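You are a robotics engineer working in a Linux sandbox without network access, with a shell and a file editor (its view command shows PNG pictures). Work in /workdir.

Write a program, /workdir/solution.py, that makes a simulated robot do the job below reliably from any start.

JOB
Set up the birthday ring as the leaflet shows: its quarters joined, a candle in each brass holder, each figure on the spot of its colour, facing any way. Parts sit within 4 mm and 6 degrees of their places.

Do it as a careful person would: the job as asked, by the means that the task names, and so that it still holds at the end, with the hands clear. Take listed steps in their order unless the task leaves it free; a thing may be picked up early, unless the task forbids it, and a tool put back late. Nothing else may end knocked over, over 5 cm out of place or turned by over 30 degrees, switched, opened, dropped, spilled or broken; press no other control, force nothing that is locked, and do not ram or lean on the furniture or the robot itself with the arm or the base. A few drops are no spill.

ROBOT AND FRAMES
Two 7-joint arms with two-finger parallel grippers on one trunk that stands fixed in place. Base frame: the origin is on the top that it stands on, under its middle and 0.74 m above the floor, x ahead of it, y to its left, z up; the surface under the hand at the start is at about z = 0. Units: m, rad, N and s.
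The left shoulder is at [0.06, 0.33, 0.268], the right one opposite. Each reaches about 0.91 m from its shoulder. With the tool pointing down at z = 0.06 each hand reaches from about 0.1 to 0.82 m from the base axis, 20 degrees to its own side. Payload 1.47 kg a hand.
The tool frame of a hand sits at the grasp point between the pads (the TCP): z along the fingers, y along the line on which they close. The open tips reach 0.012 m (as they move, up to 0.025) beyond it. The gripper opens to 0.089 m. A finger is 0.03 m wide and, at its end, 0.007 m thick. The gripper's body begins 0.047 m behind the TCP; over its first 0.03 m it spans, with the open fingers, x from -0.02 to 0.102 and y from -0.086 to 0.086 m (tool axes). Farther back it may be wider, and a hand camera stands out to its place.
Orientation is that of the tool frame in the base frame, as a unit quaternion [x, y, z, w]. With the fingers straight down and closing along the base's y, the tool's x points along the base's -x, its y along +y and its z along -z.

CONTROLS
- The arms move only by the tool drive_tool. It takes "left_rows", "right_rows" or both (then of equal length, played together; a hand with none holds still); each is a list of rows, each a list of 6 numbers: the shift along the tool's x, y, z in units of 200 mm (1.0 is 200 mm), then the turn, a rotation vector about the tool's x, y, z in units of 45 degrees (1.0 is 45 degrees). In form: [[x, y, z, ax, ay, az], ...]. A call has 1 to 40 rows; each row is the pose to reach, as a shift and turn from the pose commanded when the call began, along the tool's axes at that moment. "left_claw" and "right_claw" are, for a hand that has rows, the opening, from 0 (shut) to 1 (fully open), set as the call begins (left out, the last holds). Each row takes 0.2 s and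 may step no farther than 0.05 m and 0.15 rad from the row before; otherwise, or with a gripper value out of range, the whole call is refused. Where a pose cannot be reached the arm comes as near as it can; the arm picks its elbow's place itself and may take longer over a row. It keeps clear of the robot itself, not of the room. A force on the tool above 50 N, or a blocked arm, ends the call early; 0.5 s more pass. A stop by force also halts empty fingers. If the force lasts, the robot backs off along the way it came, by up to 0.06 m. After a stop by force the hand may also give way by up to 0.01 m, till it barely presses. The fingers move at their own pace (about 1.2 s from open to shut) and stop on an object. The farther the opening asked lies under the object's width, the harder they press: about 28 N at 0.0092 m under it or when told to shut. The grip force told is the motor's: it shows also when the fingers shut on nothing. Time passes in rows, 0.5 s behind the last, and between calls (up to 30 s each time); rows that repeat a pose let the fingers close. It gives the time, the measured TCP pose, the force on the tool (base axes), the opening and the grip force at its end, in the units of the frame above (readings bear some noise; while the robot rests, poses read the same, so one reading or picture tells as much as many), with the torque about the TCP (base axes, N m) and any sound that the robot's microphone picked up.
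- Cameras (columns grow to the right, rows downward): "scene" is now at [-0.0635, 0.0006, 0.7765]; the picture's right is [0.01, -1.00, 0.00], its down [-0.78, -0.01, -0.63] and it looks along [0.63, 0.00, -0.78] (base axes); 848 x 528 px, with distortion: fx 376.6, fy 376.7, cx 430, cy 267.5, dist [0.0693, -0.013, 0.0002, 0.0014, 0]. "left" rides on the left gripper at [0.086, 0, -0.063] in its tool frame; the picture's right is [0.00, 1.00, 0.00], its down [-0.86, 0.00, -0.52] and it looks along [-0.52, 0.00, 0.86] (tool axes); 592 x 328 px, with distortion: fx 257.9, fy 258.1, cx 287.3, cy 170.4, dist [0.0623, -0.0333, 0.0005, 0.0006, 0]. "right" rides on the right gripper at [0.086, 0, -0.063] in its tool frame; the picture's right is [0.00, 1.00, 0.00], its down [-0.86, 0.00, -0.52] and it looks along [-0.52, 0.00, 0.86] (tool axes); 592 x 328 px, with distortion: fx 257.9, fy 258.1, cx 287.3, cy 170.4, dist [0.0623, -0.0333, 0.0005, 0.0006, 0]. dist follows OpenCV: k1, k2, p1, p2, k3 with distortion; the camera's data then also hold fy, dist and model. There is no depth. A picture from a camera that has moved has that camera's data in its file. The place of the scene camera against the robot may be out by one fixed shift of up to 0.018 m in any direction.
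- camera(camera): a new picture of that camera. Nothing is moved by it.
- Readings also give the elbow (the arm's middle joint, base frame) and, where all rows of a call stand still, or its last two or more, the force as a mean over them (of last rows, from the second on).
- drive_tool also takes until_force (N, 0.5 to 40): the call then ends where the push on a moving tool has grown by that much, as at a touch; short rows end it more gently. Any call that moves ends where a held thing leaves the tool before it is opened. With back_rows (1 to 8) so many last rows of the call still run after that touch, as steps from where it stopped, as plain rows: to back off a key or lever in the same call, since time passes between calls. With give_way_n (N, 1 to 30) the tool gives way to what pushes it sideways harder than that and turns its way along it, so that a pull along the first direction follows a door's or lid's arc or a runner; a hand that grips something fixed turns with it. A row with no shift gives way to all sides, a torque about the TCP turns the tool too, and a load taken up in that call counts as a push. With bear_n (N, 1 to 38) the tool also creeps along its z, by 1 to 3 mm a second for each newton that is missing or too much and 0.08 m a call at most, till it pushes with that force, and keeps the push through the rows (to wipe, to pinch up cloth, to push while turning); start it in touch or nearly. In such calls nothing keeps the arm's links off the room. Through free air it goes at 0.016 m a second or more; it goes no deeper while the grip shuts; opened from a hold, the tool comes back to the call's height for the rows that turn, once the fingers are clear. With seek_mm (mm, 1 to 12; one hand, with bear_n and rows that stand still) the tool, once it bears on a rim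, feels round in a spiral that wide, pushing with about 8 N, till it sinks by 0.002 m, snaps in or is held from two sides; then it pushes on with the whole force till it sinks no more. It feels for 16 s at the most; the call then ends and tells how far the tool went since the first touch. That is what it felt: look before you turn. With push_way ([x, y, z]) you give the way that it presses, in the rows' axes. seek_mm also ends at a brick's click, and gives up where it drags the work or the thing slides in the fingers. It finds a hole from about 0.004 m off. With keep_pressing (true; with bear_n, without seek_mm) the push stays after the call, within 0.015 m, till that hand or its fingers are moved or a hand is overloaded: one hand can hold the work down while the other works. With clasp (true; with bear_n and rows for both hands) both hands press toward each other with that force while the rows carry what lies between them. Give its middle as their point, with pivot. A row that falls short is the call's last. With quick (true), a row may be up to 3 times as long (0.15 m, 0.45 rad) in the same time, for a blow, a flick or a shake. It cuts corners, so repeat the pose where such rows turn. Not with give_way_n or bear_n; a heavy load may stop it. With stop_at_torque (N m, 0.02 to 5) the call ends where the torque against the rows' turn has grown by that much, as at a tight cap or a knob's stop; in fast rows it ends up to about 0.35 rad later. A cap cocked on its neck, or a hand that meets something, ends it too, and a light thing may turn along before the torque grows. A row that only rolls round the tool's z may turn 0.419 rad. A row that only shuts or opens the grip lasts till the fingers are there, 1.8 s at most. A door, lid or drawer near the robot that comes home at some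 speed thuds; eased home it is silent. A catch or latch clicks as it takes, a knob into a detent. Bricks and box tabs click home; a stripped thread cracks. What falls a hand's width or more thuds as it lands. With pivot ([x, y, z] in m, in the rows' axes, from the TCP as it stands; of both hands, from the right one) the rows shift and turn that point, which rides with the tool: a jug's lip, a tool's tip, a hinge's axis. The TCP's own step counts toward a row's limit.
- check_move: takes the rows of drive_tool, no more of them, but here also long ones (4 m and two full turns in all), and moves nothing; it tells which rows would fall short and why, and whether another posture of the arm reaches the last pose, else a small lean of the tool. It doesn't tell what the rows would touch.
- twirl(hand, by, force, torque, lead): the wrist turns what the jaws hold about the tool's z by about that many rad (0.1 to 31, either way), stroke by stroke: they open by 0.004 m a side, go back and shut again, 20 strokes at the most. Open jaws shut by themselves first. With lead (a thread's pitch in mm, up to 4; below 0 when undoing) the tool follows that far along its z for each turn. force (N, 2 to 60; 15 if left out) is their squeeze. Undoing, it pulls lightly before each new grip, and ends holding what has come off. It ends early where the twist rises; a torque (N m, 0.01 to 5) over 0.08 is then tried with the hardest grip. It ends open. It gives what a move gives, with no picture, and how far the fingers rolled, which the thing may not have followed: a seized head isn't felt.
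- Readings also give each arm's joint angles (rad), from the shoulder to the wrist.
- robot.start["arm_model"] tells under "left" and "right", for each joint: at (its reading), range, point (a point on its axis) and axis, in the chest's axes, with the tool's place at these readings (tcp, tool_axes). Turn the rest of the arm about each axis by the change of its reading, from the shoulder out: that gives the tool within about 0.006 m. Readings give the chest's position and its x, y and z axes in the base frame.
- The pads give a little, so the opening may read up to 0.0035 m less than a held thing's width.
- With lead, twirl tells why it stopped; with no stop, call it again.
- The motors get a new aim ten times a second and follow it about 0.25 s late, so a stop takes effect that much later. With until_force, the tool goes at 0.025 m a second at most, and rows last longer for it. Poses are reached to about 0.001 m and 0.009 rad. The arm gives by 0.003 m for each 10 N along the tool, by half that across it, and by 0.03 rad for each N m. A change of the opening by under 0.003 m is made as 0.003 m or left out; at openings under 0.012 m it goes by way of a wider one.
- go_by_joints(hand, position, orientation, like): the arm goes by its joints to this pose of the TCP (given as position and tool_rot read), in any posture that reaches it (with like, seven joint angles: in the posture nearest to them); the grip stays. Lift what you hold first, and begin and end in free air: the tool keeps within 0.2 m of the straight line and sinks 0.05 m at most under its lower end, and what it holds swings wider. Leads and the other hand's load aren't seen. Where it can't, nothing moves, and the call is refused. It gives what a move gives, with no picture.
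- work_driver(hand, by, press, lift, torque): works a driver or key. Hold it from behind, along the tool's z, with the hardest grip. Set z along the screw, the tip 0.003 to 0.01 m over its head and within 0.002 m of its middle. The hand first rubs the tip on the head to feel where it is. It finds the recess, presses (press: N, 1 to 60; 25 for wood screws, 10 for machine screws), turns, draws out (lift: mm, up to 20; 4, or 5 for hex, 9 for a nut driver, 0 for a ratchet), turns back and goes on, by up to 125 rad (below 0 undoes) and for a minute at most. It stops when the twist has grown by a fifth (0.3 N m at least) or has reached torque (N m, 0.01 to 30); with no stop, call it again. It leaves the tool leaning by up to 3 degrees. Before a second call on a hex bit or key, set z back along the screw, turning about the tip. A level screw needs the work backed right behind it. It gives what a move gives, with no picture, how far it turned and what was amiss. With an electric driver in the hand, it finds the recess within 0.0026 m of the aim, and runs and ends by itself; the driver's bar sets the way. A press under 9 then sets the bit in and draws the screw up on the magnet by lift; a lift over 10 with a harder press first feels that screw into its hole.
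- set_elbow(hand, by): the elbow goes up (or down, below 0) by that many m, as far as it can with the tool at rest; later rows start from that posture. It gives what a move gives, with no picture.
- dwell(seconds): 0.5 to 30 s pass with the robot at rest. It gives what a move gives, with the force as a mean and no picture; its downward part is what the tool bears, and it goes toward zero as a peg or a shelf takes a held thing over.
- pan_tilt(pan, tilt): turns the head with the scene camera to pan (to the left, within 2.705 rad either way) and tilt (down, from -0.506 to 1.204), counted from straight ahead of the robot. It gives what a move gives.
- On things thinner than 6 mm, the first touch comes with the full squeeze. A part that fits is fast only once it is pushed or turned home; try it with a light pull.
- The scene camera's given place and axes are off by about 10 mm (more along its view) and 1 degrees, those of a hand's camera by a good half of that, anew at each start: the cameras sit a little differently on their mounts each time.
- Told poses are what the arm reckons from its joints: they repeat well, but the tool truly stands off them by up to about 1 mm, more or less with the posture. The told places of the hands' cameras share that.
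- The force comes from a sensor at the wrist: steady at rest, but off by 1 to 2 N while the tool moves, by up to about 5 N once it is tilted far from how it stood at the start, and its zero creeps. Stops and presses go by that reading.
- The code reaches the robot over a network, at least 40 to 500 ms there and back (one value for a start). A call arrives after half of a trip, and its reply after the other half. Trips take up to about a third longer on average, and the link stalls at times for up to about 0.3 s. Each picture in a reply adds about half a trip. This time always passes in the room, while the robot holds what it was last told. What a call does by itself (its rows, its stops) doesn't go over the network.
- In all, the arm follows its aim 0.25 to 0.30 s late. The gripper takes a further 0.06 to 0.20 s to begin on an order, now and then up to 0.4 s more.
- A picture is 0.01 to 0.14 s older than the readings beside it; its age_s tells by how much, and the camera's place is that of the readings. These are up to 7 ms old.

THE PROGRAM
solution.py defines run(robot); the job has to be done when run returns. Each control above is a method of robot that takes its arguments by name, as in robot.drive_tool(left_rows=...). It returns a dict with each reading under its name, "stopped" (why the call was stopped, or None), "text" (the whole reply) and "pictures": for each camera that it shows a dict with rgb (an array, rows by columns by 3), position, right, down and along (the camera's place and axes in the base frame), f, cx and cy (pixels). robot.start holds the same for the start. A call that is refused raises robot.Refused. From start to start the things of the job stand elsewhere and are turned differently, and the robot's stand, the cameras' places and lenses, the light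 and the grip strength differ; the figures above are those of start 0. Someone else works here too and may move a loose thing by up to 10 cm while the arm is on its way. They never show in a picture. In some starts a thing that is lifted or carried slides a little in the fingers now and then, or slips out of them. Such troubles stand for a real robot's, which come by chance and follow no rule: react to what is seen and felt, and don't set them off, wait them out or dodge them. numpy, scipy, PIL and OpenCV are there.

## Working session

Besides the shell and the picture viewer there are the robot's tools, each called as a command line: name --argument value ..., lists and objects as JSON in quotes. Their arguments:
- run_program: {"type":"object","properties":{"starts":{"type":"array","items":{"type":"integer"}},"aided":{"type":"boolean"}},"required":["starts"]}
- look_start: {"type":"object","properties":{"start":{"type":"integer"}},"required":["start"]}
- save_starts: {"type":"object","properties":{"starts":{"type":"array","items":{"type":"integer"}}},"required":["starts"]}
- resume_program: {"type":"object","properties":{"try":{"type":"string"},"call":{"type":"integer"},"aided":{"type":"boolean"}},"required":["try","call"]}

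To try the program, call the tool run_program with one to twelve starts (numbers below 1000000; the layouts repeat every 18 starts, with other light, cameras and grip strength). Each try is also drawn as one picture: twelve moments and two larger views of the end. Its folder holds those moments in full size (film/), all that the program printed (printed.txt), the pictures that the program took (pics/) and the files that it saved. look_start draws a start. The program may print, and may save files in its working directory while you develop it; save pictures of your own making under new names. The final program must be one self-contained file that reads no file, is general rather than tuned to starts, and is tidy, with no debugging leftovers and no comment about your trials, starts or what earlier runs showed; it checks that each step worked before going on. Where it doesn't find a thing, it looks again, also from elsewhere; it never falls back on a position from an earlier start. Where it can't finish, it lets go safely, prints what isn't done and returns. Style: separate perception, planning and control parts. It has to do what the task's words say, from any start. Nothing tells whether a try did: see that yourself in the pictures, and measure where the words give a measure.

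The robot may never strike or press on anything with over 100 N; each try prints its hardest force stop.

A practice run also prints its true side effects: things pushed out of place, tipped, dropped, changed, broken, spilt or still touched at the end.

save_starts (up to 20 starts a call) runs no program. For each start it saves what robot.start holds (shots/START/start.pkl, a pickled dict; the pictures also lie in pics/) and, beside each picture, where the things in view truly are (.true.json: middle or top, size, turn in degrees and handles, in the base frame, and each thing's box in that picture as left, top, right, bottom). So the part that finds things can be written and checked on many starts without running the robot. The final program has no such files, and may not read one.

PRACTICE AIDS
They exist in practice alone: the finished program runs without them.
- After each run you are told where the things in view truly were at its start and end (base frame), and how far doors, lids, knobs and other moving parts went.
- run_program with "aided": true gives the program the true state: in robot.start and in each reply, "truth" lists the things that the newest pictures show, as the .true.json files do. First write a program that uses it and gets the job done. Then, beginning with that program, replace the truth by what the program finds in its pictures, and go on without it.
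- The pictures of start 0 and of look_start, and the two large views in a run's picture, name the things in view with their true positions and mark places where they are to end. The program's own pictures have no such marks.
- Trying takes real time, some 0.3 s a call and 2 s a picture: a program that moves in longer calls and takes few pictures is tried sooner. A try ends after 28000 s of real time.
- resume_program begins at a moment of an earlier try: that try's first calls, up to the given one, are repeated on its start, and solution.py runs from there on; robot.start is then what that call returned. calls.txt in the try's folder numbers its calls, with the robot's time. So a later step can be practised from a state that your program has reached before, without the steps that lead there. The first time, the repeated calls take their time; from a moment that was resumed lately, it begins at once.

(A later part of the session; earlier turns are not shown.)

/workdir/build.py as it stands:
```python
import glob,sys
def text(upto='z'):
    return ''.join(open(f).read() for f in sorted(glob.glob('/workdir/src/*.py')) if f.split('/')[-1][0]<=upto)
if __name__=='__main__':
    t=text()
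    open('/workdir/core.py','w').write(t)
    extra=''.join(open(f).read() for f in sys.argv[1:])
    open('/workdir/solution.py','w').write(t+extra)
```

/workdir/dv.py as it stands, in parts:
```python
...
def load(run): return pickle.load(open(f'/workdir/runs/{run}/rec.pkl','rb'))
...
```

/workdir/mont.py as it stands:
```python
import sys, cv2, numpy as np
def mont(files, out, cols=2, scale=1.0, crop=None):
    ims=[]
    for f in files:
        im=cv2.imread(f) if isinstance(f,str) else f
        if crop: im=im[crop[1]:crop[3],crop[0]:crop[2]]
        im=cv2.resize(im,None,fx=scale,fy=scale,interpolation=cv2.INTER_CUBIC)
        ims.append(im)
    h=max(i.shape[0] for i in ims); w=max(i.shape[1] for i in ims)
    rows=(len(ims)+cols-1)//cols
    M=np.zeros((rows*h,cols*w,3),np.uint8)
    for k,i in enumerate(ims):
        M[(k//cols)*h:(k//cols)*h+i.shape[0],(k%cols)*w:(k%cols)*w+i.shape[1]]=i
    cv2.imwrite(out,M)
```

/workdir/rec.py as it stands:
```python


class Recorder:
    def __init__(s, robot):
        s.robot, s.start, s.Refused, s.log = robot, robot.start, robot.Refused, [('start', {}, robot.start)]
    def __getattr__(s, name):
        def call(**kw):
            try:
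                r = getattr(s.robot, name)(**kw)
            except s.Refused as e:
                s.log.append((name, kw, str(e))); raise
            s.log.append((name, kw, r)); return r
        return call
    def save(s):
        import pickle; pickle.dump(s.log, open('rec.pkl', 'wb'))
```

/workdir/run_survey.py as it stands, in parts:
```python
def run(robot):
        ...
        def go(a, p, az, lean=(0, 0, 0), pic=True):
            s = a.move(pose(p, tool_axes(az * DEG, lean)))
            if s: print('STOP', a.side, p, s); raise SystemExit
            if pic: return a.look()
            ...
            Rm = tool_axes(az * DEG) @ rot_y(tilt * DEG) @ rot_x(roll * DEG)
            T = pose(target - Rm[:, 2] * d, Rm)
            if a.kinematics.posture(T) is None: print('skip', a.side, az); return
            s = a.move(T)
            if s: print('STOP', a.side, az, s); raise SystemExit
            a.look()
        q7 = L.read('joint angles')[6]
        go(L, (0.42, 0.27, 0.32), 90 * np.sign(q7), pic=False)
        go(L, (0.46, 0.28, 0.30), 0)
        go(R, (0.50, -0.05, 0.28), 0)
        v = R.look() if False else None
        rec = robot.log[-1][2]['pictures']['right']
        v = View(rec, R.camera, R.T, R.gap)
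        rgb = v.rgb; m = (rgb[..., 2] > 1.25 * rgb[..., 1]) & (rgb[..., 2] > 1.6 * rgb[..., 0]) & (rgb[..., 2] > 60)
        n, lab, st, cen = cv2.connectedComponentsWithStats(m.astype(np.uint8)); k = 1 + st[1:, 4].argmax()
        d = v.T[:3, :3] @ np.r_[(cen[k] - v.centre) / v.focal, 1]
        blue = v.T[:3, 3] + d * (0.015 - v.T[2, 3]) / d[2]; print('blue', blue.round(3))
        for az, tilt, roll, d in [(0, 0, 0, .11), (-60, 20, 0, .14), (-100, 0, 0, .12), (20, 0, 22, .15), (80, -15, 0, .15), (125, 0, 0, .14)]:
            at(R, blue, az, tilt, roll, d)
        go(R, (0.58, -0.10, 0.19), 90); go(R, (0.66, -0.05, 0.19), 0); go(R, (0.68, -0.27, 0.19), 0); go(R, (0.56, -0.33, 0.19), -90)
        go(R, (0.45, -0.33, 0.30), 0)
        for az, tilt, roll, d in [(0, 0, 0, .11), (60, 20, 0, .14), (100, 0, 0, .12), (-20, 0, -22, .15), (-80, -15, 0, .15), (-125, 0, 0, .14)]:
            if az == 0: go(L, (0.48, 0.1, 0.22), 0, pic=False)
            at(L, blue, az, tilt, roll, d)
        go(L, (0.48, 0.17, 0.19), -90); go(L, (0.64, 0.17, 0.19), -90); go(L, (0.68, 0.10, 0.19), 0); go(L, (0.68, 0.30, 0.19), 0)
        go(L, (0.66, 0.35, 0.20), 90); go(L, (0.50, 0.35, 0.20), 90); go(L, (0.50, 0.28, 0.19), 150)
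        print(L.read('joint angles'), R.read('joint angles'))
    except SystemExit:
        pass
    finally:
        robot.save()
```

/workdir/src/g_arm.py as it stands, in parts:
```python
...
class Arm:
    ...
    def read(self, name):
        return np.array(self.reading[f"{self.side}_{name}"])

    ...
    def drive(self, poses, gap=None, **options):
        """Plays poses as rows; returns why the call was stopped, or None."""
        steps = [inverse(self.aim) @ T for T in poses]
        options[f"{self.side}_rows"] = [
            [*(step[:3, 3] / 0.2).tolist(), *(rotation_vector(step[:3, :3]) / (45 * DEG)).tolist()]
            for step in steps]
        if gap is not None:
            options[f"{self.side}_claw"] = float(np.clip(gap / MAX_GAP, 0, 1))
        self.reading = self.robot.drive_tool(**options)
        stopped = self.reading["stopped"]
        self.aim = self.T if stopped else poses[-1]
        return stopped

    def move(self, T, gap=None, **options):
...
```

View /workdir/v/a.png

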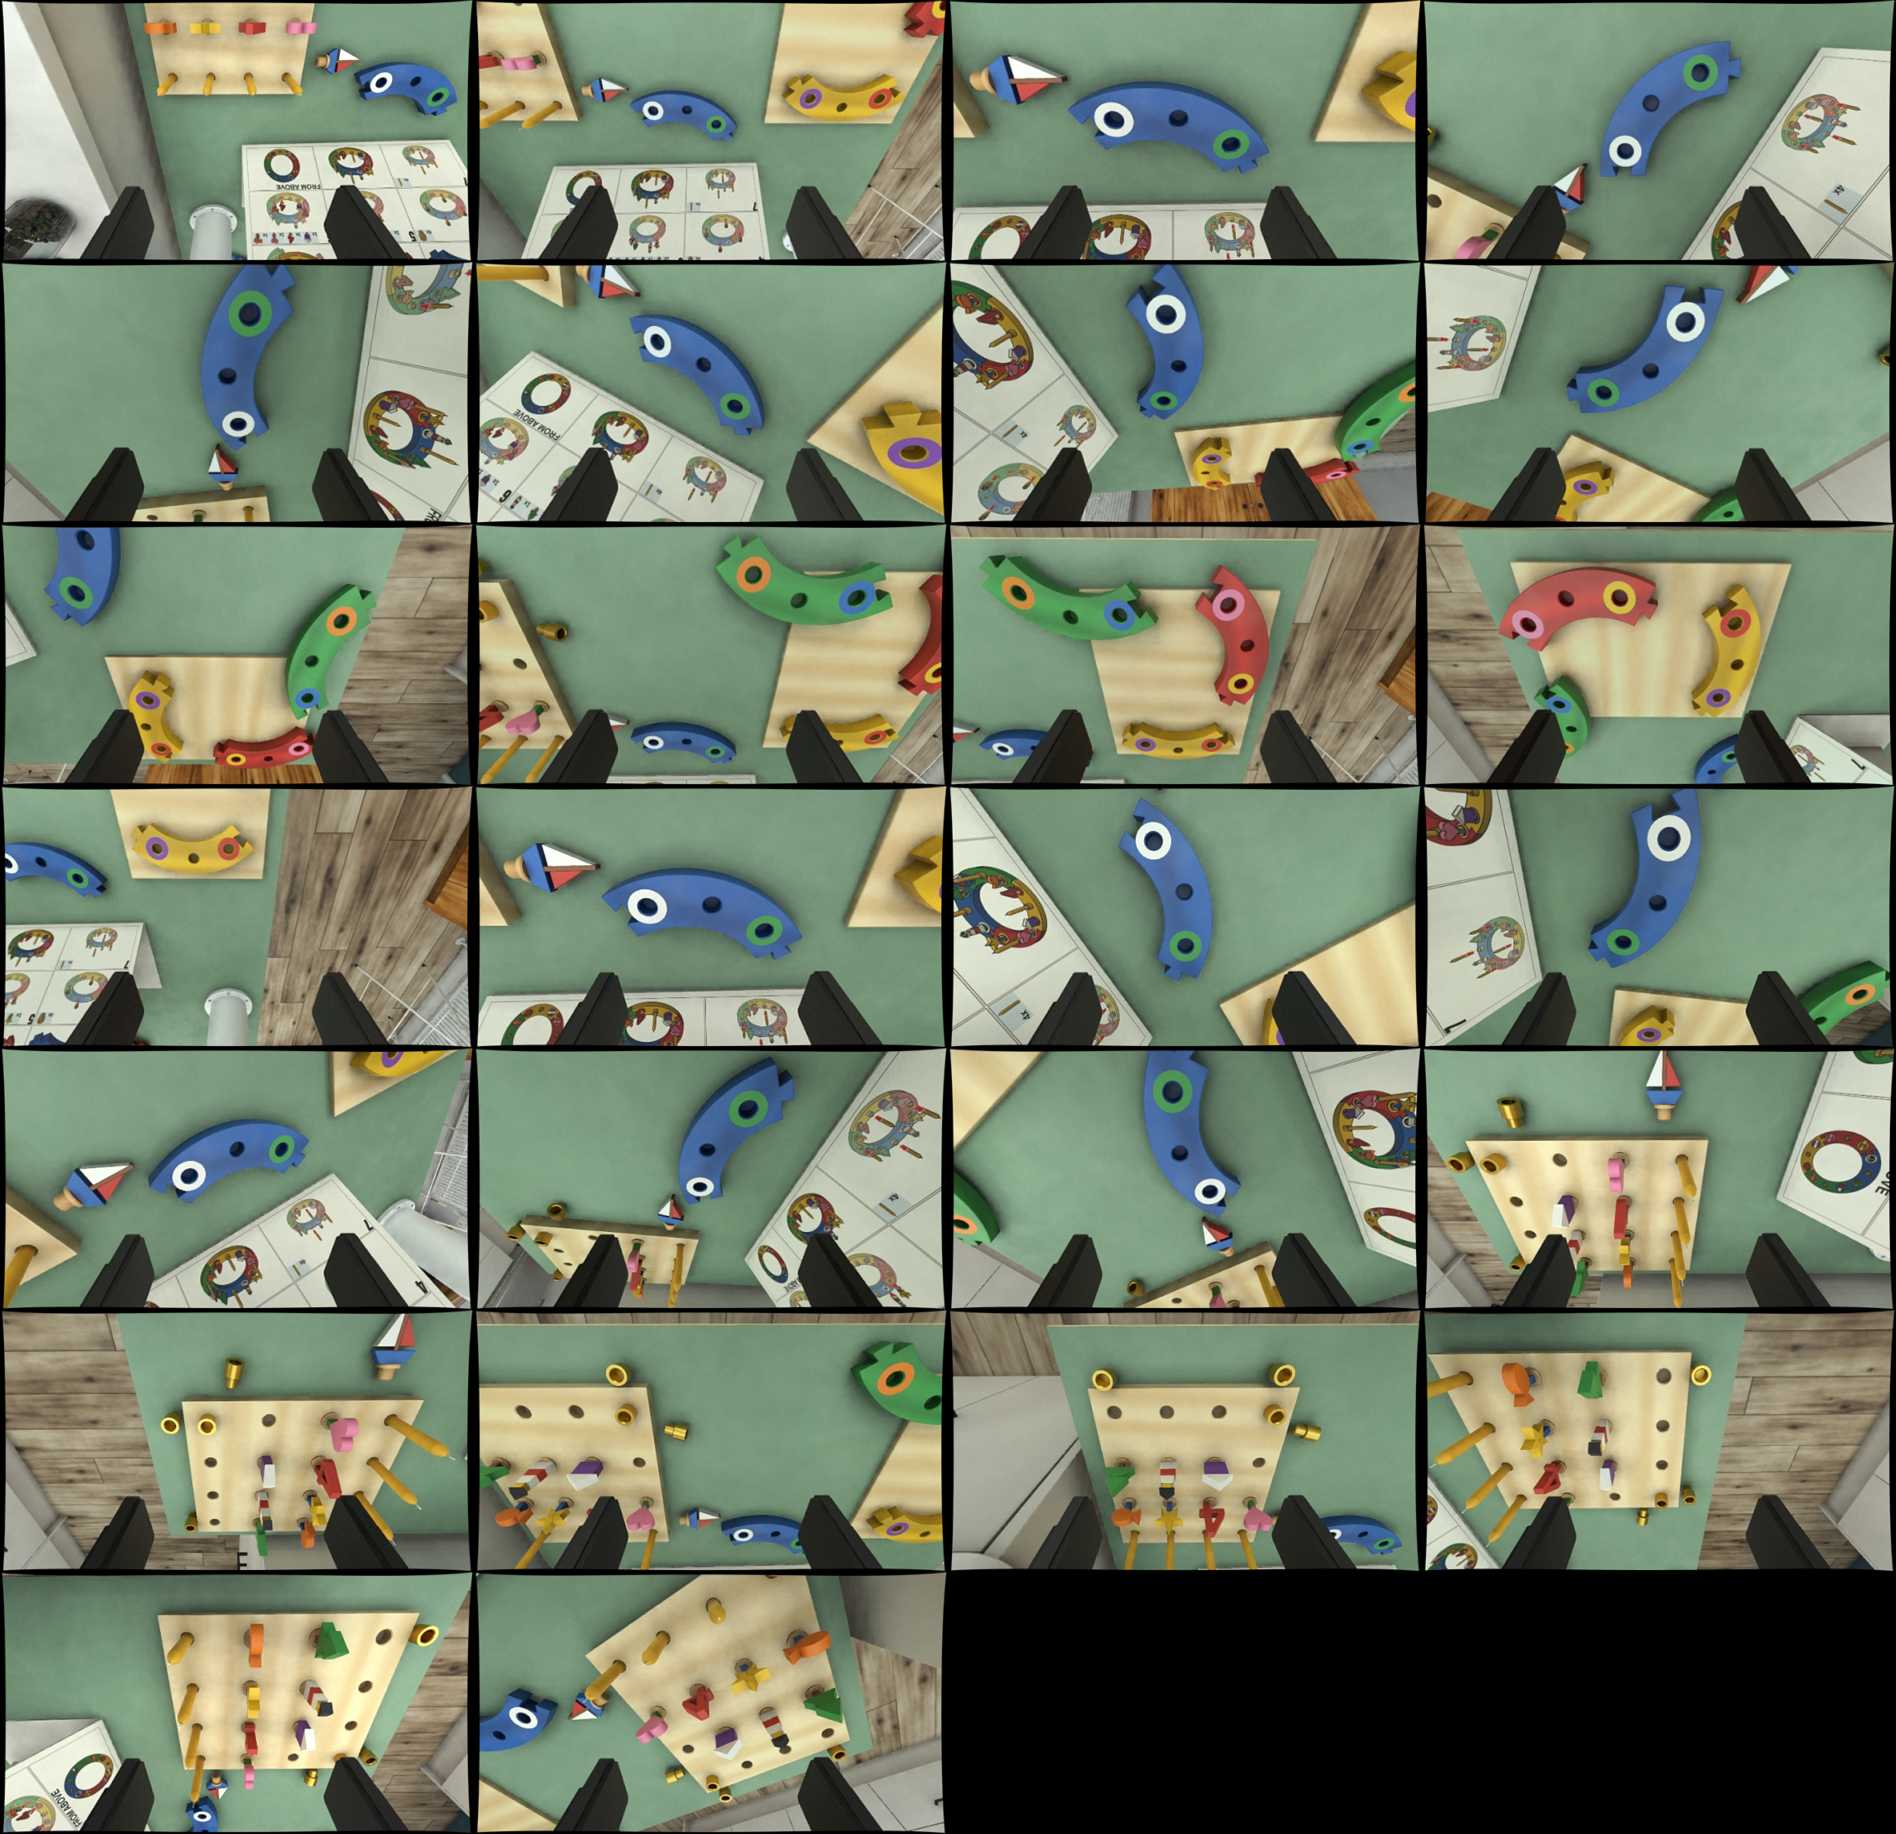

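```bash
cd /workdir; python - <<'EOF'
p='/workdir/src/g_arm.py'; s=open(p).read()
s=s.replace('''        stopped = self.reading["stopped"]
        self.aim = self.T if stopped else poses[-1]
        return stopped
''','''        stopped = self.reading["stopped"] or ("out of reach" if "out of reach" in self.reading["text"] else None)
        self.aim = self.T if stopped else poses[-1]
        return stopped

    def raise_elbow(self):
        if abs(self.read("joint angles")[2]) > 0.45:
            self.reading = self.robot.set_elbow(hand=self.side, by=0.1)
''')
open(p,'w').write(s)
p='/workdir/run_survey.py'; s=open(p).read()
s=s.replace("go(L, (0.46, 0.28, 0.30), 0)","go(L, (0.44, 0.40, 0.32), 0); L.raise_elbow()")
s=s.replace("go(R, (0.50, -0.05, 0.28), 0)","go(R, (0.56, -0.05, 0.28), 0)")
s=s.replace("        for az, tilt, roll, d in [(0, 0, 0, .11), (-60","        R.raise_elbow()\n        for az, tilt, roll, d in [(0, 0, 0, .11), (-60")
s=s.replace("go(R, (0.45, -0.33, 0.30), 0)","go(R, (0.50, -0.42, 0.30), 0); R.raise_elbow()")
s=s.replace("print(L.read('joint angles'), R.read('joint angles'))","L.raise_elbow(); print(L.read('joint angles'), R.read('joint angles'))")
open(p,'w').write(s)
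EOF
python build.py rec.py run_survey.py
```

```text
(no output)
```

run_program --starts '[7,9,10,11,12,13,14,15,16,17]'

```text
start 7: the program ran to its end; ended at 90 s after 56 calls; force stops 0; side effects: none; picture: runs/008_start7/film.png
truly, at the start (base frame, m): blue ring quarter middle [0.464, 0.072, 0.01], turned 20.0 degrees; green ring quarter middle [0.643, -0.205, 0.019], turned -84.0 degrees; yellow ring quarter middle [0.439, -0.284, 0.019], turned 94.0 degrees; red ring quarter middle [0.536, -0.277, 0.019], turned 94.0 degrees; brass candle holder middle [0.71, 0.163, 0.015], turned -154.0 degrees; beeswax candle middle [0.443, 0.189, 0.05], turned 90.0 degrees; brass candle holder middle [0.665, 0.252, 0.021], turned 90.0 degrees; beeswax candle middle [0.443, 0.251, 0.05], turned 90.0 degrees; brass candle holder middle [0.713, 0.33, 0.015], turned -62.0 degrees; beeswax candle middle [0.443, 0.313, 0.05], turned 90.0 degrees; brass candle holder middle [0.721, 0.387, 0.01], turned 130.0 degrees; beeswax candle middle [0.443, 0.375, 0.05], turned 90.0 degrees; wooden number four middle [0.517, 0.251, 0.042], turned 90.0 degrees; wooden sailing boat middle [0.591, 0.189, 0.042], turned 90.0 degrees; wooden fish middle [0.517, 0.375, 0.032], turned 90.0 degrees; wooden lighthouse middle [0.591, 0.313, 0.044], turned 90.0 degrees
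truly, at the end (base frame, m): blue ring quarter middle [0.464, 0.072, 0.01], turned 20.0 degrees; green ring quarter middle [0.643, -0.205, 0.019], turned -84.0 degrees; yellow ring quarter middle [0.439, -0.284, 0.019], turned 94.0 degrees; red ring quarter middle [0.536, -0.277, 0.019], turned 94.0 degrees; brass candle holder middle [0.71, 0.163, 0.015], turned -154.0 degrees; beeswax candle middle [0.443, 0.189, 0.05], turned 90.0 degrees; brass candle holder middle [0.665, 0.252, 0.021], turned 90.0 degrees; beeswax candle middle [0.443, 0.251, 0.05], turned 90.0 degrees; beeswax candle middle [0.443, 0.313, 0.05], turned 90.0 degrees; brass candle holder middle [0.721, 0.387, 0.01], turned 130.0 degrees; beeswax candle middle [0.443, 0.375, 0.05], turned 90.0 degrees; wooden number four middle [0.517, 0.251, 0.042], turned 90.0 degrees; wooden sailing boat middle [0.591, 0.189, 0.042], turned 90.0 degrees; wooden fish middle [0.517, 0.375, 0.032], turned 90.0 degrees; wooden lighthouse middle [0.591, 0.313, 0.044], turned 90.0 degrees; wooden star middle [0.517, 0.313, 0.04], turned 90.0 degrees
blue [0.481 0.082 0.015]
[ 0.469 -0.047 -0.349  2.206 -0.023  0.983  2.751] [ 0.314 -0.117 -0.489  1.948 -0.056  1.295 -0.157]

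start 9: the program ran to its end; ended at 102 s after 56 calls; force stops 0; side effects: none; picture: runs/008_start9/film.png
truly, at the start (base frame, m): blue ring quarter middle [0.435, -0.007, 0.01], turned 27.0 degrees; green ring quarter middle [0.72, -0.24, 0.017], turned -86.0 degrees; yellow ring quarter middle [0.431, -0.218, 0.019], turned -130.0 degrees; red ring quarter middle [0.594, -0.219, 0.019], turned 104.0 degrees; brass candle holder middle [0.715, 0.163, 0.015], turned -78.0 degrees; beeswax candle middle [0.449, 0.192, 0.05], turned 90.0 degrees; brass candle holder middle [0.715, 0.298, 0.015], turned -176.0 degrees; beeswax candle middle [0.449, 0.254, 0.05], turned 90.0 degrees; brass candle holder middle [0.715, 0.23, 0.015], turned -82.0 degrees; beeswax candle middle [0.449, 0.316, 0.05], turned 90.0 degrees; brass candle holder middle [0.451, 0.414, 0.015], turned 95.0 degrees; beeswax candle middle [0.449, 0.378, 0.05], turned 90.0 degrees; wooden number four middle [0.523, 0.254, 0.042], turned 90.0 degrees; wooden sailing boat middle [0.597, 0.192, 0.042], turned 90.0 degrees; wooden fish middle [0.554, 0.417, 0.026], turned 104.0 degrees; wooden lighthouse middle [0.714, 0.338, 0.038], turned 165.0 degrees
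truly, at the end (base frame, m): blue ring quarter middle [0.435, -0.007, 0.01], turned 27.0 degrees; green ring quarter middle [0.72, -0.24, 0.017], turned -86.0 degrees; yellow ring quarter middle [0.431, -0.218, 0.019], turned -130.0 degrees; red ring quarter middle [0.594, -0.219, 0.019], turned 104.0 degrees; brass candle holder middle [0.715, 0.163, 0.015], turned -78.0 degrees; beeswax candle middle [0.449, 0.192, 0.05], turned 90.0 degrees; brass candle holder middle [0.715, 0.298, 0.015], turned -176.0 degrees; beeswax candle middle [0.449, 0.254, 0.05], turned 90.0 degrees; brass candle holder middle [0.715, 0.23, 0.015], turned -82.0 degrees; beeswax candle middle [0.449, 0.316, 0.05], turned 90.0 degrees; brass candle holder middle [0.451, 0.414, 0.015], turned 95.0 degrees; beeswax candle middle [0.449, 0.378, 0.05], turned 90.0 degrees; wooden number four middle [0.523, 0.254, 0.042], turned 90.0 degrees; wooden sailing boat middle [0.597, 0.192, 0.042], turned 90.0 degrees; wooden fish middle [0.554, 0.417, 0.026], turned 104.0 degrees; wooden lighthouse middle [0.714, 0.338, 0.038], turned 165.0 degrees
blue [ 0.444 -0.001  0.015]
[ 0.234 -0.045 -0.117  2.206 -0.01   0.979  2.74 ] [ 0.513 -0.134 -0.674  1.946 -0.086  1.3   -0.131]

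start 10: the program ran to its end; ended at 106 s after 56 calls; force stops 0; side effects: none; picture: runs/008_start10/film.png
truly, at the start (base frame, m): blue ring quarter middle [0.446, -0.057, 0.01], turned 177.0 degrees; green ring quarter middle [0.695, -0.249, 0.019], turned -54.0 degrees; yellow ring quarter middle [0.442, -0.243, 0.019], turned -79.0 degrees; red ring quarter middle [0.554, -0.289, 0.019], turned 90.0 degrees; brass candle holder middle [0.679, 0.134, 0.01], turned -3.0 degrees; beeswax candle middle [0.449, 0.192, 0.05], turned 90.0 degrees; brass candle holder middle [0.671, 0.254, 0.021], turned 90.0 degrees; beeswax candle middle [0.449, 0.254, 0.05], turned 90.0 degrees; brass candle holder middle [0.638, 0.415, 0.015], turned 102.0 degrees; beeswax candle middle [0.449, 0.316, 0.05], turned 90.0 degrees; brass candle holder middle [0.57, 0.433, 0.01], turned -137.0 degrees; beeswax candle middle [0.449, 0.378, 0.05], turned 90.0 degrees; wooden number four middle [0.523, 0.254, 0.042], turned 90.0 degrees; wooden sailing boat middle [0.597, 0.192, 0.042], turned 90.0 degrees; wooden fish middle [0.523, 0.378, 0.032], turned 90.0 degrees; wooden lighthouse middle [0.597, 0.316, 0.044], turned 90.0 degrees
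truly, at the end (base frame, m): blue ring quarter middle [0.446, -0.057, 0.01], turned 177.0 degrees; green ring quarter middle [0.695, -0.249, 0.019], turned -54.0 degrees; yellow ring quarter middle [0.442, -0.243, 0.019], turned -79.0 degrees; red ring quarter middle [0.554, -0.289, 0.019], turned 90.0 degrees; brass candle holder middle [0.679, 0.134, 0.01], turned -3.0 degrees; beeswax candle middle [0.449, 0.192, 0.05], turned 90.0 degrees; brass candle holder middle [0.671, 0.254, 0.021], turned 90.0 degrees; beeswax candle middle [0.449, 0.254, 0.05], turned 90.0 degrees; brass candle holder middle [0.638, 0.415, 0.015], turned 102.0 degrees; beeswax candle middle [0.449, 0.316, 0.05], turned 90.0 degrees; brass candle holder middle [0.57, 0.433, 0.01], turned -137.0 degrees; beeswax candle middle [0.449, 0.378, 0.05], turned 90.0 degrees; wooden number four middle [0.523, 0.254, 0.042], turned 90.0 degrees; wooden sailing boat middle [0.597, 0.192, 0.042], turned 90.0 degrees; wooden fish middle [0.523, 0.378, 0.032], turned 90.0 degrees; wooden lighthouse middle [0.597, 0.316, 0.044], turned 90.0 degrees
blue [ 0.457 -0.066  0.015]
[ 3.300e-02 -4.500e-02  8.000e-02  2.208e+00  2.000e-03  9.790e-01
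  2.730e+00] [ 0.525 -0.133 -0.684  1.943 -0.086  1.306 -0.131]

start 11: the program ran to its end; ended at 89 s after 57 calls; force stops 0; side effects: none; picture: runs/008_start11/film.png
truly, at the start (base frame, m): blue ring quarter middle [0.471, 0.018, 0.01], turned 81.0 degrees; green ring quarter middle [0.683, -0.235, 0.019], turned 91.0 degrees; yellow ring quarter middle [0.449, -0.279, 0.019], turned 89.0 degrees; red ring quarter middle [0.547, -0.281, 0.019], turned 89.0 degrees; brass candle holder middle [0.647, 0.137, 0.01], turned 169.0 degrees; beeswax candle middle [0.449, 0.192, 0.05], turned 90.0 degrees; brass candle holder middle [0.716, 0.227, 0.015], turned 14.0 degrees; beeswax candle middle [0.449, 0.254, 0.05], turned 90.0 degrees; brass candle holder middle [0.701, 0.418, 0.015], turned 0.0 degrees; beeswax candle middle [0.449, 0.316, 0.05], turned 90.0 degrees; brass candle holder middle [0.607, 0.419, 0.015], turned -120.0 degrees; beeswax candle middle [0.449, 0.378, 0.05], turned 90.0 degrees; wooden number four middle [0.406, 0.418, 0.036], turned 130.0 degrees; wooden sailing boat middle [0.713, 0.176, 0.036], turned -92.0 degrees; wooden fish middle [0.523, 0.378, 0.032], turned 90.0 degrees; wooden lighthouse middle [0.716, 0.328, 0.038], turned -114.0 degrees
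truly, at the end (base frame, m): blue ring quarter middle [0.471, 0.018, 0.01], turned 81.0 degrees; green ring quarter middle [0.683, -0.235, 0.019], turned 91.0 degrees; yellow ring quarter middle [0.449, -0.279, 0.019], turned 89.0 degrees; red ring quarter middle [0.547, -0.281, 0.019], turned 89.0 degrees; brass candle holder middle [0.647, 0.137, 0.01], turned 169.0 degrees; beeswax candle middle [0.449, 0.192, 0.05], turned 90.0 degrees; brass candle holder middle [0.716, 0.227, 0.015], turned 14.0 degrees; beeswax candle middle [0.449, 0.254, 0.05], turned 90.0 degrees; brass candle holder middle [0.701, 0.418, 0.015], turned 0.0 degrees; beeswax candle middle [0.449, 0.316, 0.05], turned 90.0 degrees; brass candle holder middle [0.607, 0.419, 0.015], turned -120.0 degrees; beeswax candle middle [0.449, 0.378, 0.05], turned 90.0 degrees; wooden number four middle [0.406, 0.418, 0.036], turned 130.0 degrees; wooden sailing boat middle [0.713, 0.176, 0.036], turned -92.0 degrees; wooden fish middle [0.523, 0.378, 0.032], turned 90.0 degrees; wooden lighthouse middle [0.716, 0.328, 0.038], turned -114.0 degrees
blue [0.472 0.026 0.015]
[ 0.597 -0.052 -0.478  2.208 -0.035  0.983  2.751] [ 0.485 -0.127 -0.646  1.943 -0.08   1.304 -0.133]

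start 12: the program ran to its end; ended at 83 s after 56 calls; force stops 0; side effects: none; picture: runs/008_start12/film.png
truly, at the start (base frame, m): blue ring quarter middle [0.45, 0.081, 0.01], turned 176.0 degrees; green ring quarter middle [0.662, -0.154, 0.019], turned -88.0 degrees; yellow ring quarter middle [0.372, -0.258, 0.019], turned -70.0 degrees; red ring quarter middle [0.524, -0.183, 0.019], turned -82.0 degrees; brass candle holder middle [0.665, 0.402, 0.015], turned 82.0 degrees; beeswax candle middle [0.399, 0.192, 0.05], turned 90.0 degrees; brass candle holder middle [0.621, 0.254, 0.021], turned 90.0 degrees; beeswax candle middle [0.399, 0.254, 0.05], turned 90.0 degrees; brass candle holder middle [0.621, 0.316, 0.021], turned 90.0 degrees; beeswax candle middle [0.399, 0.316, 0.05], turned 90.0 degrees; brass candle holder middle [0.621, 0.378, 0.021], turned 90.0 degrees; beeswax candle middle [0.399, 0.378, 0.05], turned 90.0 degrees; wooden number four middle [0.357, 0.415, 0.036], turned -100.0 degrees; wooden sailing boat middle [0.664, 0.154, 0.036], turned 145.0 degrees; wooden fish middle [0.473, 0.378, 0.032], turned 90.0 degrees; wooden lighthouse middle [0.547, 0.316, 0.044], turned 90.0 degrees
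truly, at the end (base frame, m): blue ring quarter middle [0.45, 0.081, 0.01], turned 176.0 degrees; green ring quarter middle [0.662, -0.154, 0.019], turned -88.0 degrees; yellow ring quarter middle [0.372, -0.258, 0.019], turned -70.0 degrees; red ring quarter middle [0.524, -0.183, 0.019], turned -82.0 degrees; brass candle holder middle [0.665, 0.402, 0.015], turned 82.0 degrees; beeswax candle middle [0.399, 0.192, 0.05], turned 90.0 degrees; brass candle holder middle [0.621, 0.254, 0.021], turned 90.0 degrees; beeswax candle middle [0.399, 0.254, 0.05], turned 90.0 degrees; brass candle holder middle [0.621, 0.316, 0.021], turned 90.0 degrees; beeswax candle middle [0.399, 0.316, 0.05], turned 90.0 degrees; brass candle holder middle [0.621, 0.378, 0.021], turned 90.0 degrees; beeswax candle middle [0.399, 0.378, 0.05], turned 90.0 degrees; wooden number four middle [0.357, 0.415, 0.036], turned -100.0 degrees; wooden sailing boat middle [0.664, 0.154, 0.036], turned 145.0 degrees; wooden fish middle [0.473, 0.378, 0.032], turned 90.0 degrees; wooden lighthouse middle [0.547, 0.316, 0.044], turned 90.0 degrees
blue [0.45  0.072 0.015]
[ 0.342 -0.045 -0.225  2.206 -0.012  0.979  2.744] [ 0.759 -0.169 -0.894  1.944 -0.134  1.304 -0.091]

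start 13: the program ran to its end; ended at 91 s after 55 calls; force stops 0; side effects: none; picture: runs/008_start13/film.png
truly, at the start (base frame, m): blue ring quarter middle [0.481, 0.034, 0.01], turned -178.0 degrees; green ring quarter middle [0.663, -0.248, 0.019], turned 80.0 degrees; yellow ring quarter middle [0.471, -0.216, 0.019], turned 80.0 degrees; red ring quarter middle [0.567, -0.232, 0.019], turned 80.0 degrees; brass candle holder middle [0.663, 0.073, 0.015], turned -126.0 degrees; beeswax candle middle [0.449, 0.192, 0.05], turned 90.0 degrees; brass candle holder middle [0.671, 0.254, 0.021], turned 90.0 degrees; beeswax candle middle [0.449, 0.254, 0.05], turned 90.0 degrees; brass candle holder middle [0.671, 0.316, 0.021], turned 90.0 degrees; beeswax candle middle [0.449, 0.316, 0.05], turned 90.0 degrees; brass candle holder middle [0.711, 0.27, 0.015], turned 171.0 degrees; beeswax candle middle [0.449, 0.378, 0.05], turned 90.0 degrees; wooden number four middle [0.523, 0.254, 0.042], turned 90.0 degrees; wooden sailing boat middle [0.405, 0.418, 0.036], turned 179.0 degrees; wooden fish middle [0.523, 0.378, 0.032], turned 90.0 degrees; wooden lighthouse middle [0.716, 0.39, 0.038], turned 26.0 degrees
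truly, at the end (base frame, m): blue ring quarter middle [0.481, 0.034, 0.01], turned -178.0 degrees; green ring quarter middle [0.663, -0.248, 0.019], turned 80.0 degrees; yellow ring quarter middle [0.471, -0.216, 0.019], turned 80.0 degrees; red ring quarter middle [0.567, -0.232, 0.019], turned 80.0 degrees; brass candle holder middle [0.663, 0.073, 0.015], turned -126.0 degrees; beeswax candle middle [0.449, 0.192, 0.05], turned 90.0 degrees; brass candle holder middle [0.671, 0.254, 0.021], turned 90.0 degrees; beeswax candle middle [0.449, 0.254, 0.05], turned 90.0 degrees; brass candle holder middle [0.671, 0.316, 0.021], turned 90.0 degrees; beeswax candle middle [0.449, 0.316, 0.05], turned 90.0 degrees; brass candle holder middle [0.711, 0.27, 0.015], turned 171.0 degrees; beeswax candle middle [0.449, 0.378, 0.05], turned 90.0 degrees; wooden number four middle [0.523, 0.254, 0.042], turned 90.0 degrees; wooden sailing boat middle [0.405, 0.418, 0.036], turned 179.0 degrees; wooden fish middle [0.523, 0.378, 0.032], turned 90.0 degrees; wooden lighthouse middle [0.716, 0.39, 0.038], turned 26.0 degrees
blue [0.493 0.032 0.015]
[ 0.408 -0.047 -0.29   2.206 -0.017  0.979  2.745] [ 0.105 -0.106 -0.291  1.946 -0.031  1.297 -0.178]

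start 14: the program ran to its end; ended at 83 s after 56 calls; force stops 0; side effects: none; picture: runs/008_start14/film.png
truly, at the start (base frame, m): blue ring quarter middle [0.454, 0.036, 0.01], turned -139.0 degrees; green ring quarter middle [0.652, -0.281, 0.019], turned 86.0 degrees; yellow ring quarter middle [0.427, -0.228, 0.019], turned -117.0 degrees; red ring quarter middle [0.554, -0.274, 0.019], turned 86.0 degrees; brass candle holder middle [0.713, 0.236, 0.015], turned 119.0 degrees; beeswax candle middle [0.449, 0.192, 0.05], turned 90.0 degrees; brass candle holder middle [0.716, 0.285, 0.015], turned -143.0 degrees; beeswax candle middle [0.449, 0.254, 0.05], turned 90.0 degrees; brass candle holder middle [0.671, 0.316, 0.021], turned 90.0 degrees; beeswax candle middle [0.449, 0.316, 0.05], turned 90.0 degrees; brass candle holder middle [0.715, 0.406, 0.015], turned 44.0 degrees; beeswax candle middle [0.449, 0.378, 0.05], turned 90.0 degrees; wooden number four middle [0.523, 0.254, 0.042], turned 90.0 degrees; wooden sailing boat middle [0.597, 0.192, 0.042], turned 90.0 degrees; wooden fish middle [0.523, 0.378, 0.032], turned 90.0 degrees; wooden lighthouse middle [0.597, 0.316, 0.044], turned 90.0 degrees
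truly, at the end (base frame, m): blue ring quarter middle [0.454, 0.036, 0.01], turned -139.0 degrees; green ring quarter middle [0.652, -0.281, 0.019], turned 86.0 degrees; yellow ring quarter middle [0.427, -0.228, 0.019], turned -117.0 degrees; red ring quarter middle [0.554, -0.274, 0.019], turned 86.0 degrees; brass candle holder middle [0.713, 0.236, 0.015], turned 119.0 degrees; beeswax candle middle [0.449, 0.192, 0.05], turned 90.0 degrees; brass candle holder middle [0.716, 0.285, 0.015], turned -143.0 degrees; beeswax candle middle [0.449, 0.254, 0.05], turned 90.0 degrees; brass candle holder middle [0.671, 0.316, 0.021], turned 90.0 degrees; beeswax candle middle [0.449, 0.316, 0.05], turned 90.0 degrees; brass candle holder middle [0.715, 0.406, 0.015], turned 44.0 degrees; beeswax candle middle [0.449, 0.378, 0.05], turned 90.0 degrees; wooden number four middle [0.523, 0.254, 0.042], turned 90.0 degrees; wooden sailing boat middle [0.597, 0.192, 0.042], turned 90.0 degrees; wooden fish middle [0.523, 0.378, 0.032], turned 90.0 degrees; wooden lighthouse middle [0.597, 0.316, 0.044], turned 90.0 degrees
blue [0.454 0.031 0.015]
[ 0.215 -0.044 -0.096  2.204 -0.009  0.983  2.742] [ 0.471 -0.126 -0.634  1.943 -0.075  1.302 -0.14 ]

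start 15: the program ran to its end; ended at 89 s after 56 calls; force stops 0; side effects: none; picture: runs/008_start15/film.png
truly, at the start (base frame, m): blue ring quarter middle [0.473, -0.002, 0.01], turned -127.0 degrees; green ring quarter middle [0.669, -0.277, 0.019], turned 91.0 degrees; yellow ring quarter middle [0.474, -0.28, 0.019], turned 91.0 degrees; red ring quarter middle [0.562, -0.224, 0.019], turned -90.0 degrees; brass candle holder middle [0.671, 0.192, 0.021], turned 90.0 degrees; beeswax candle middle [0.449, 0.192, 0.05], turned 90.0 degrees; brass candle holder middle [0.671, 0.254, 0.021], turned 90.0 degrees; beeswax candle middle [0.449, 0.254, 0.05], turned 90.0 degrees; brass candle holder middle [0.671, 0.316, 0.021], turned 90.0 degrees; beeswax candle middle [0.449, 0.316, 0.05], turned 90.0 degrees; brass candle holder middle [0.641, 0.414, 0.015], turned -74.0 degrees; beeswax candle middle [0.449, 0.378, 0.05], turned 90.0 degrees; wooden number four middle [0.716, 0.222, 0.036], turned 109.0 degrees; wooden sailing boat middle [0.597, 0.192, 0.042], turned 90.0 degrees; wooden fish middle [0.443, 0.418, 0.026], turned -176.0 degrees; wooden lighthouse middle [0.597, 0.316, 0.044], turned 90.0 degrees
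truly, at the end (base frame, m): blue ring quarter middle [0.473, -0.002, 0.01], turned -127.0 degrees; green ring quarter middle [0.669, -0.277, 0.019], turned 91.0 degrees; yellow ring quarter middle [0.474, -0.28, 0.019], turned 91.0 degrees; red ring quarter middle [0.562, -0.224, 0.019], turned -90.0 degrees; brass candle holder middle [0.671, 0.192, 0.021], turned 90.0 degrees; beeswax candle middle [0.449, 0.192, 0.05], turned 90.0 degrees; brass candle holder middle [0.671, 0.254, 0.021], turned 90.0 degrees; beeswax candle middle [0.449, 0.254, 0.05], turned 90.0 degrees; brass candle holder middle [0.671, 0.316, 0.021], turned 90.0 degrees; beeswax candle middle [0.449, 0.316, 0.05], turned 90.0 degrees; brass candle holder middle [0.641, 0.414, 0.015], turned -74.0 degrees; beeswax candle middle [0.449, 0.378, 0.05], turned 90.0 degrees; wooden number four middle [0.716, 0.222, 0.036], turned 109.0 degrees; wooden sailing boat middle [0.597, 0.192, 0.042], turned 90.0 degrees; wooden fish middle [0.443, 0.418, 0.026], turned -176.0 degrees; wooden lighthouse middle [0.597, 0.316, 0.044], turned 90.0 degrees
blue [ 0.491 -0.004  0.015]
[-0.075 -0.045  0.188  2.204  0.007  0.983  2.73 ] [ 0.361 -0.124 -0.532  1.95  -0.061  1.297 -0.148]

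start 16: the program ran to its end; ended at 88 s after 56 calls; force stops 0; side effects: none; picture: runs/008_start16/film.png
truly, at the start (base frame, m): blue ring quarter middle [0.469, 0.016, 0.01], turned 178.0 degrees; green ring quarter middle [0.686, -0.279, 0.019], turned -105.0 degrees; yellow ring quarter middle [0.434, -0.257, 0.019], turned 73.0 degrees; red ring quarter middle [0.56, -0.283, 0.019], turned 90.0 degrees; brass candle holder middle [0.711, 0.284, 0.015], turned 44.0 degrees; beeswax candle middle [0.449, 0.192, 0.05], turned 90.0 degrees; brass candle holder middle [0.715, 0.221, 0.015], turned -49.0 degrees; beeswax candle middle [0.449, 0.254, 0.05], turned 90.0 degrees; brass candle holder middle [0.714, 0.36, 0.015], turned -14.0 degrees; beeswax candle middle [0.449, 0.316, 0.05], turned 90.0 degrees; brass candle holder middle [0.631, 0.433, 0.01], turned 41.0 degrees; beeswax candle middle [0.449, 0.378, 0.05], turned 90.0 degrees; wooden number four middle [0.523, 0.254, 0.042], turned 90.0 degrees; wooden sailing boat middle [0.597, 0.192, 0.042], turned 90.0 degrees; wooden fish middle [0.523, 0.378, 0.032], turned 90.0 degrees; wooden lighthouse middle [0.566, 0.414, 0.038], turned 156.0 degrees
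truly, at the end (base frame, m): blue ring quarter middle [0.469, 0.016, 0.01], turned 178.0 degrees; green ring quarter middle [0.686, -0.279, 0.019], turned -105.0 degrees; yellow ring quarter middle [0.434, -0.257, 0.019], turned 73.0 degrees; red ring quarter middle [0.56, -0.283, 0.019], turned 90.0 degrees; brass candle holder middle [0.711, 0.284, 0.015], turned 44.0 degrees; beeswax candle middle [0.449, 0.192, 0.05], turned 90.0 degrees; brass candle holder middle [0.715, 0.221, 0.015], turned -49.0 degrees; beeswax candle middle [0.449, 0.254, 0.05], turned 90.0 degrees; brass candle holder middle [0.714, 0.36, 0.015], turned -14.0 degrees; beeswax candle middle [0.449, 0.316, 0.05], turned 90.0 degrees; brass candle holder middle [0.631, 0.433, 0.01], turned 41.0 degrees; beeswax candle middle [0.449, 0.378, 0.05], turned 90.0 degrees; wooden number four middle [0.523, 0.254, 0.042], turned 90.0 degrees; wooden sailing boat middle [0.597, 0.192, 0.042], turned 90.0 degrees; wooden fish middle [0.523, 0.378, 0.032], turned 90.0 degrees; wooden lighthouse middle [0.566, 0.414, 0.038], turned 156.0 degrees
blue [0.472 0.007 0.015]
[ 0.536 -0.049 -0.415  2.204 -0.028  0.983  2.752] [ 0.45  -0.127 -0.614  1.948 -0.077  1.297 -0.14 ]

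start 17: the program ran to its end; ended at 99 s after 55 calls; force stops 0; side effects: none; picture: runs/008_start17/film.png
truly, at the start (base frame, m): blue ring quarter middle [0.476, 0.047, 0.01], turned -155.0 degrees; green ring quarter middle [0.668, -0.152, 0.018], turned 63.0 degrees; yellow ring quarter middle [0.442, -0.273, 0.019], turned 89.0 degrees; red ring quarter middle [0.54, -0.275, 0.019], turned 89.0 degrees; brass candle holder middle [0.671, 0.192, 0.021], turned 90.0 degrees; beeswax candle middle [0.449, 0.192, 0.05], turned 90.0 degrees; brass candle holder middle [0.711, 0.31, 0.015], turned -22.0 degrees; beeswax candle middle [0.449, 0.254, 0.05], turned 90.0 degrees; brass candle holder middle [0.715, 0.208, 0.015], turned -46.0 degrees; beeswax candle middle [0.449, 0.316, 0.05], turned 90.0 degrees; brass candle holder middle [0.712, 0.374, 0.015], turned -31.0 degrees; beeswax candle middle [0.449, 0.378, 0.05], turned 90.0 degrees; wooden number four middle [0.473, 0.152, 0.036], turned -167.0 degrees; wooden sailing boat middle [0.597, 0.192, 0.042], turned 90.0 degrees; wooden fish middle [0.523, 0.378, 0.032], turned 90.0 degrees; wooden lighthouse middle [0.404, 0.396, 0.038], turned 131.0 degrees
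truly, at the end (base frame, m): blue ring quarter middle [0.476, 0.047, 0.01], turned -155.0 degrees; green ring quarter middle [0.668, -0.152, 0.018], turned 63.0 degrees; yellow ring quarter middle [0.442, -0.273, 0.019], turned 89.0 degrees; red ring quarter middle [0.54, -0.275, 0.019], turned 89.0 degrees; brass candle holder middle [0.671, 0.192, 0.021], turned 90.0 degrees; beeswax candle middle [0.449, 0.192, 0.05], turned 90.0 degrees; brass candle holder middle [0.711, 0.31, 0.015], turned -22.0 degrees; beeswax candle middle [0.449, 0.254, 0.05], turned 90.0 degrees; brass candle holder middle [0.715, 0.208, 0.015], turned -46.0 degrees; beeswax candle middle [0.449, 0.316, 0.05], turned 90.0 degrees; brass candle holder middle [0.712, 0.374, 0.015], turned -31.0 degrees; beeswax candle middle [0.449, 0.378, 0.05], turned 90.0 degrees; wooden number four middle [0.473, 0.152, 0.036], turned -167.0 degrees; wooden sailing boat middle [0.597, 0.192, 0.042], turned 90.0 degrees; wooden fish middle [0.523, 0.378, 0.032], turned 90.0 degrees; wooden lighthouse middle [0.404, 0.396, 0.038], turned 131.0 degrees
blue [0.491 0.041 0.015]
[ 0.168 -0.045 -0.052  2.206 -0.007  0.981  2.74 ] [ 0.094 -0.108 -0.281  1.95  -0.031  1.293 -0.178]
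```

```bash
cd /workdir; python -c "
from dv import *
for s in (11,12,7):
  L=load(f'008_start{s}')
  for i,(n,kw,r) in enumerate(L):
    if n=='set_elbow':
      h=kw['hand']; p=[x for x in L[:i] if x[0]!='camera'][-1][2]
      print(s,i,h,p[h+'_elbow'],p[h+'_joint angles'],'->',r[h+'_elbow'],r[h+'_joint angles'],[l for l in r['text'].split('\n') if not l.startswith(('time','left_','right_','chest','head'))], r['time_s']-p['time_s'])
import glob
for f in sorted(glob.glob('runs/00[78]_start*')):
  L=load(f[5:]); e=np.array([r['left_elbow'] for n,kw,r in L[3:] if n!='camera']); print(f,e[:,1].max(),e[:,2].min(), [i for i,(n,kw,r) in enumerate(L) if 'out of reach' in r['text']])
"
```

```text
11 29 right [0.0781, -0.3561, 0.564] [0.485, -0.129, -0.646, 1.944, -0.08, 1.302, -0.134] -> [0.0792, -0.3561, 0.5639] [0.485, -0.127, -0.646, 1.943, -0.08, 1.304, -0.133] ['right hand out of reach, approached as far as the arm can: row 1'] 1.1999999999999957
11 57 left [0.099, 0.3321, 0.563] [0.597, -0.052, -0.478, 2.208, -0.035, 0.983, 2.751] -> [0.099, 0.3321, 0.563] [0.597, -0.052, -0.478, 2.208, -0.035, 0.983, 2.751] ['left hand out of reach, approached as far as the arm can: row 1'] 1.1000000000000085
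12 29 right [0.0761, -0.372, 0.562] [0.759, -0.171, -0.894, 1.946, -0.134, 1.304, -0.093] -> [0.0761, -0.371, 0.5619] [0.759, -0.169, -0.894, 1.944, -0.134, 1.304, -0.091] ['right hand out of reach, approached as far as the arm can: row 1'] 1.1000000000000014
7 29 right [0.0792, -0.35, 0.5637] [0.314, -0.117, -0.489, 1.948, -0.056, 1.297, -0.159] -> [0.0792, -0.35, 0.5637] [0.314, -0.117, -0.489, 1.948, -0.056, 1.295, -0.157] ['right hand out of reach, approached as far as the arm can: row 1'] 1.2999999999999972
runs/007_start0 0.3429 0.4519 []
runs/007_start1 0.3359 0.451 []
runs/007_start2 0.3692 0.4471 []
runs/007_start3 0.362 0.4492 []
runs/007_start4 0.3672 0.4419 []
runs/007_start5 0.3371 0.45 []
runs/007_start6 0.3381 0.451 []
runs/007_start7 0.341 0.4501 [9, 21, 23, 25, 27]
runs/007_start8 0.3398 0.45 []
runs/008_start10 0.34 0.4508 [29]
runs/008_start11 0.366 0.4511 [29, 57]
runs/008_start12 0.3391 0.452 [29]
runs/008_start13 0.3489 0.4509 []
runs/008_start14 0.336 0.4511 [29]
runs/008_start15 0.3569 0.4471 [29]
runs/008_start16 0.3641 0.451 [29]
runs/008_start17 0.3351 0.45 []
runs/008_start7 0.349 0.449 [29]
runs/008_start9 0.3361 0.4511 [29]
```

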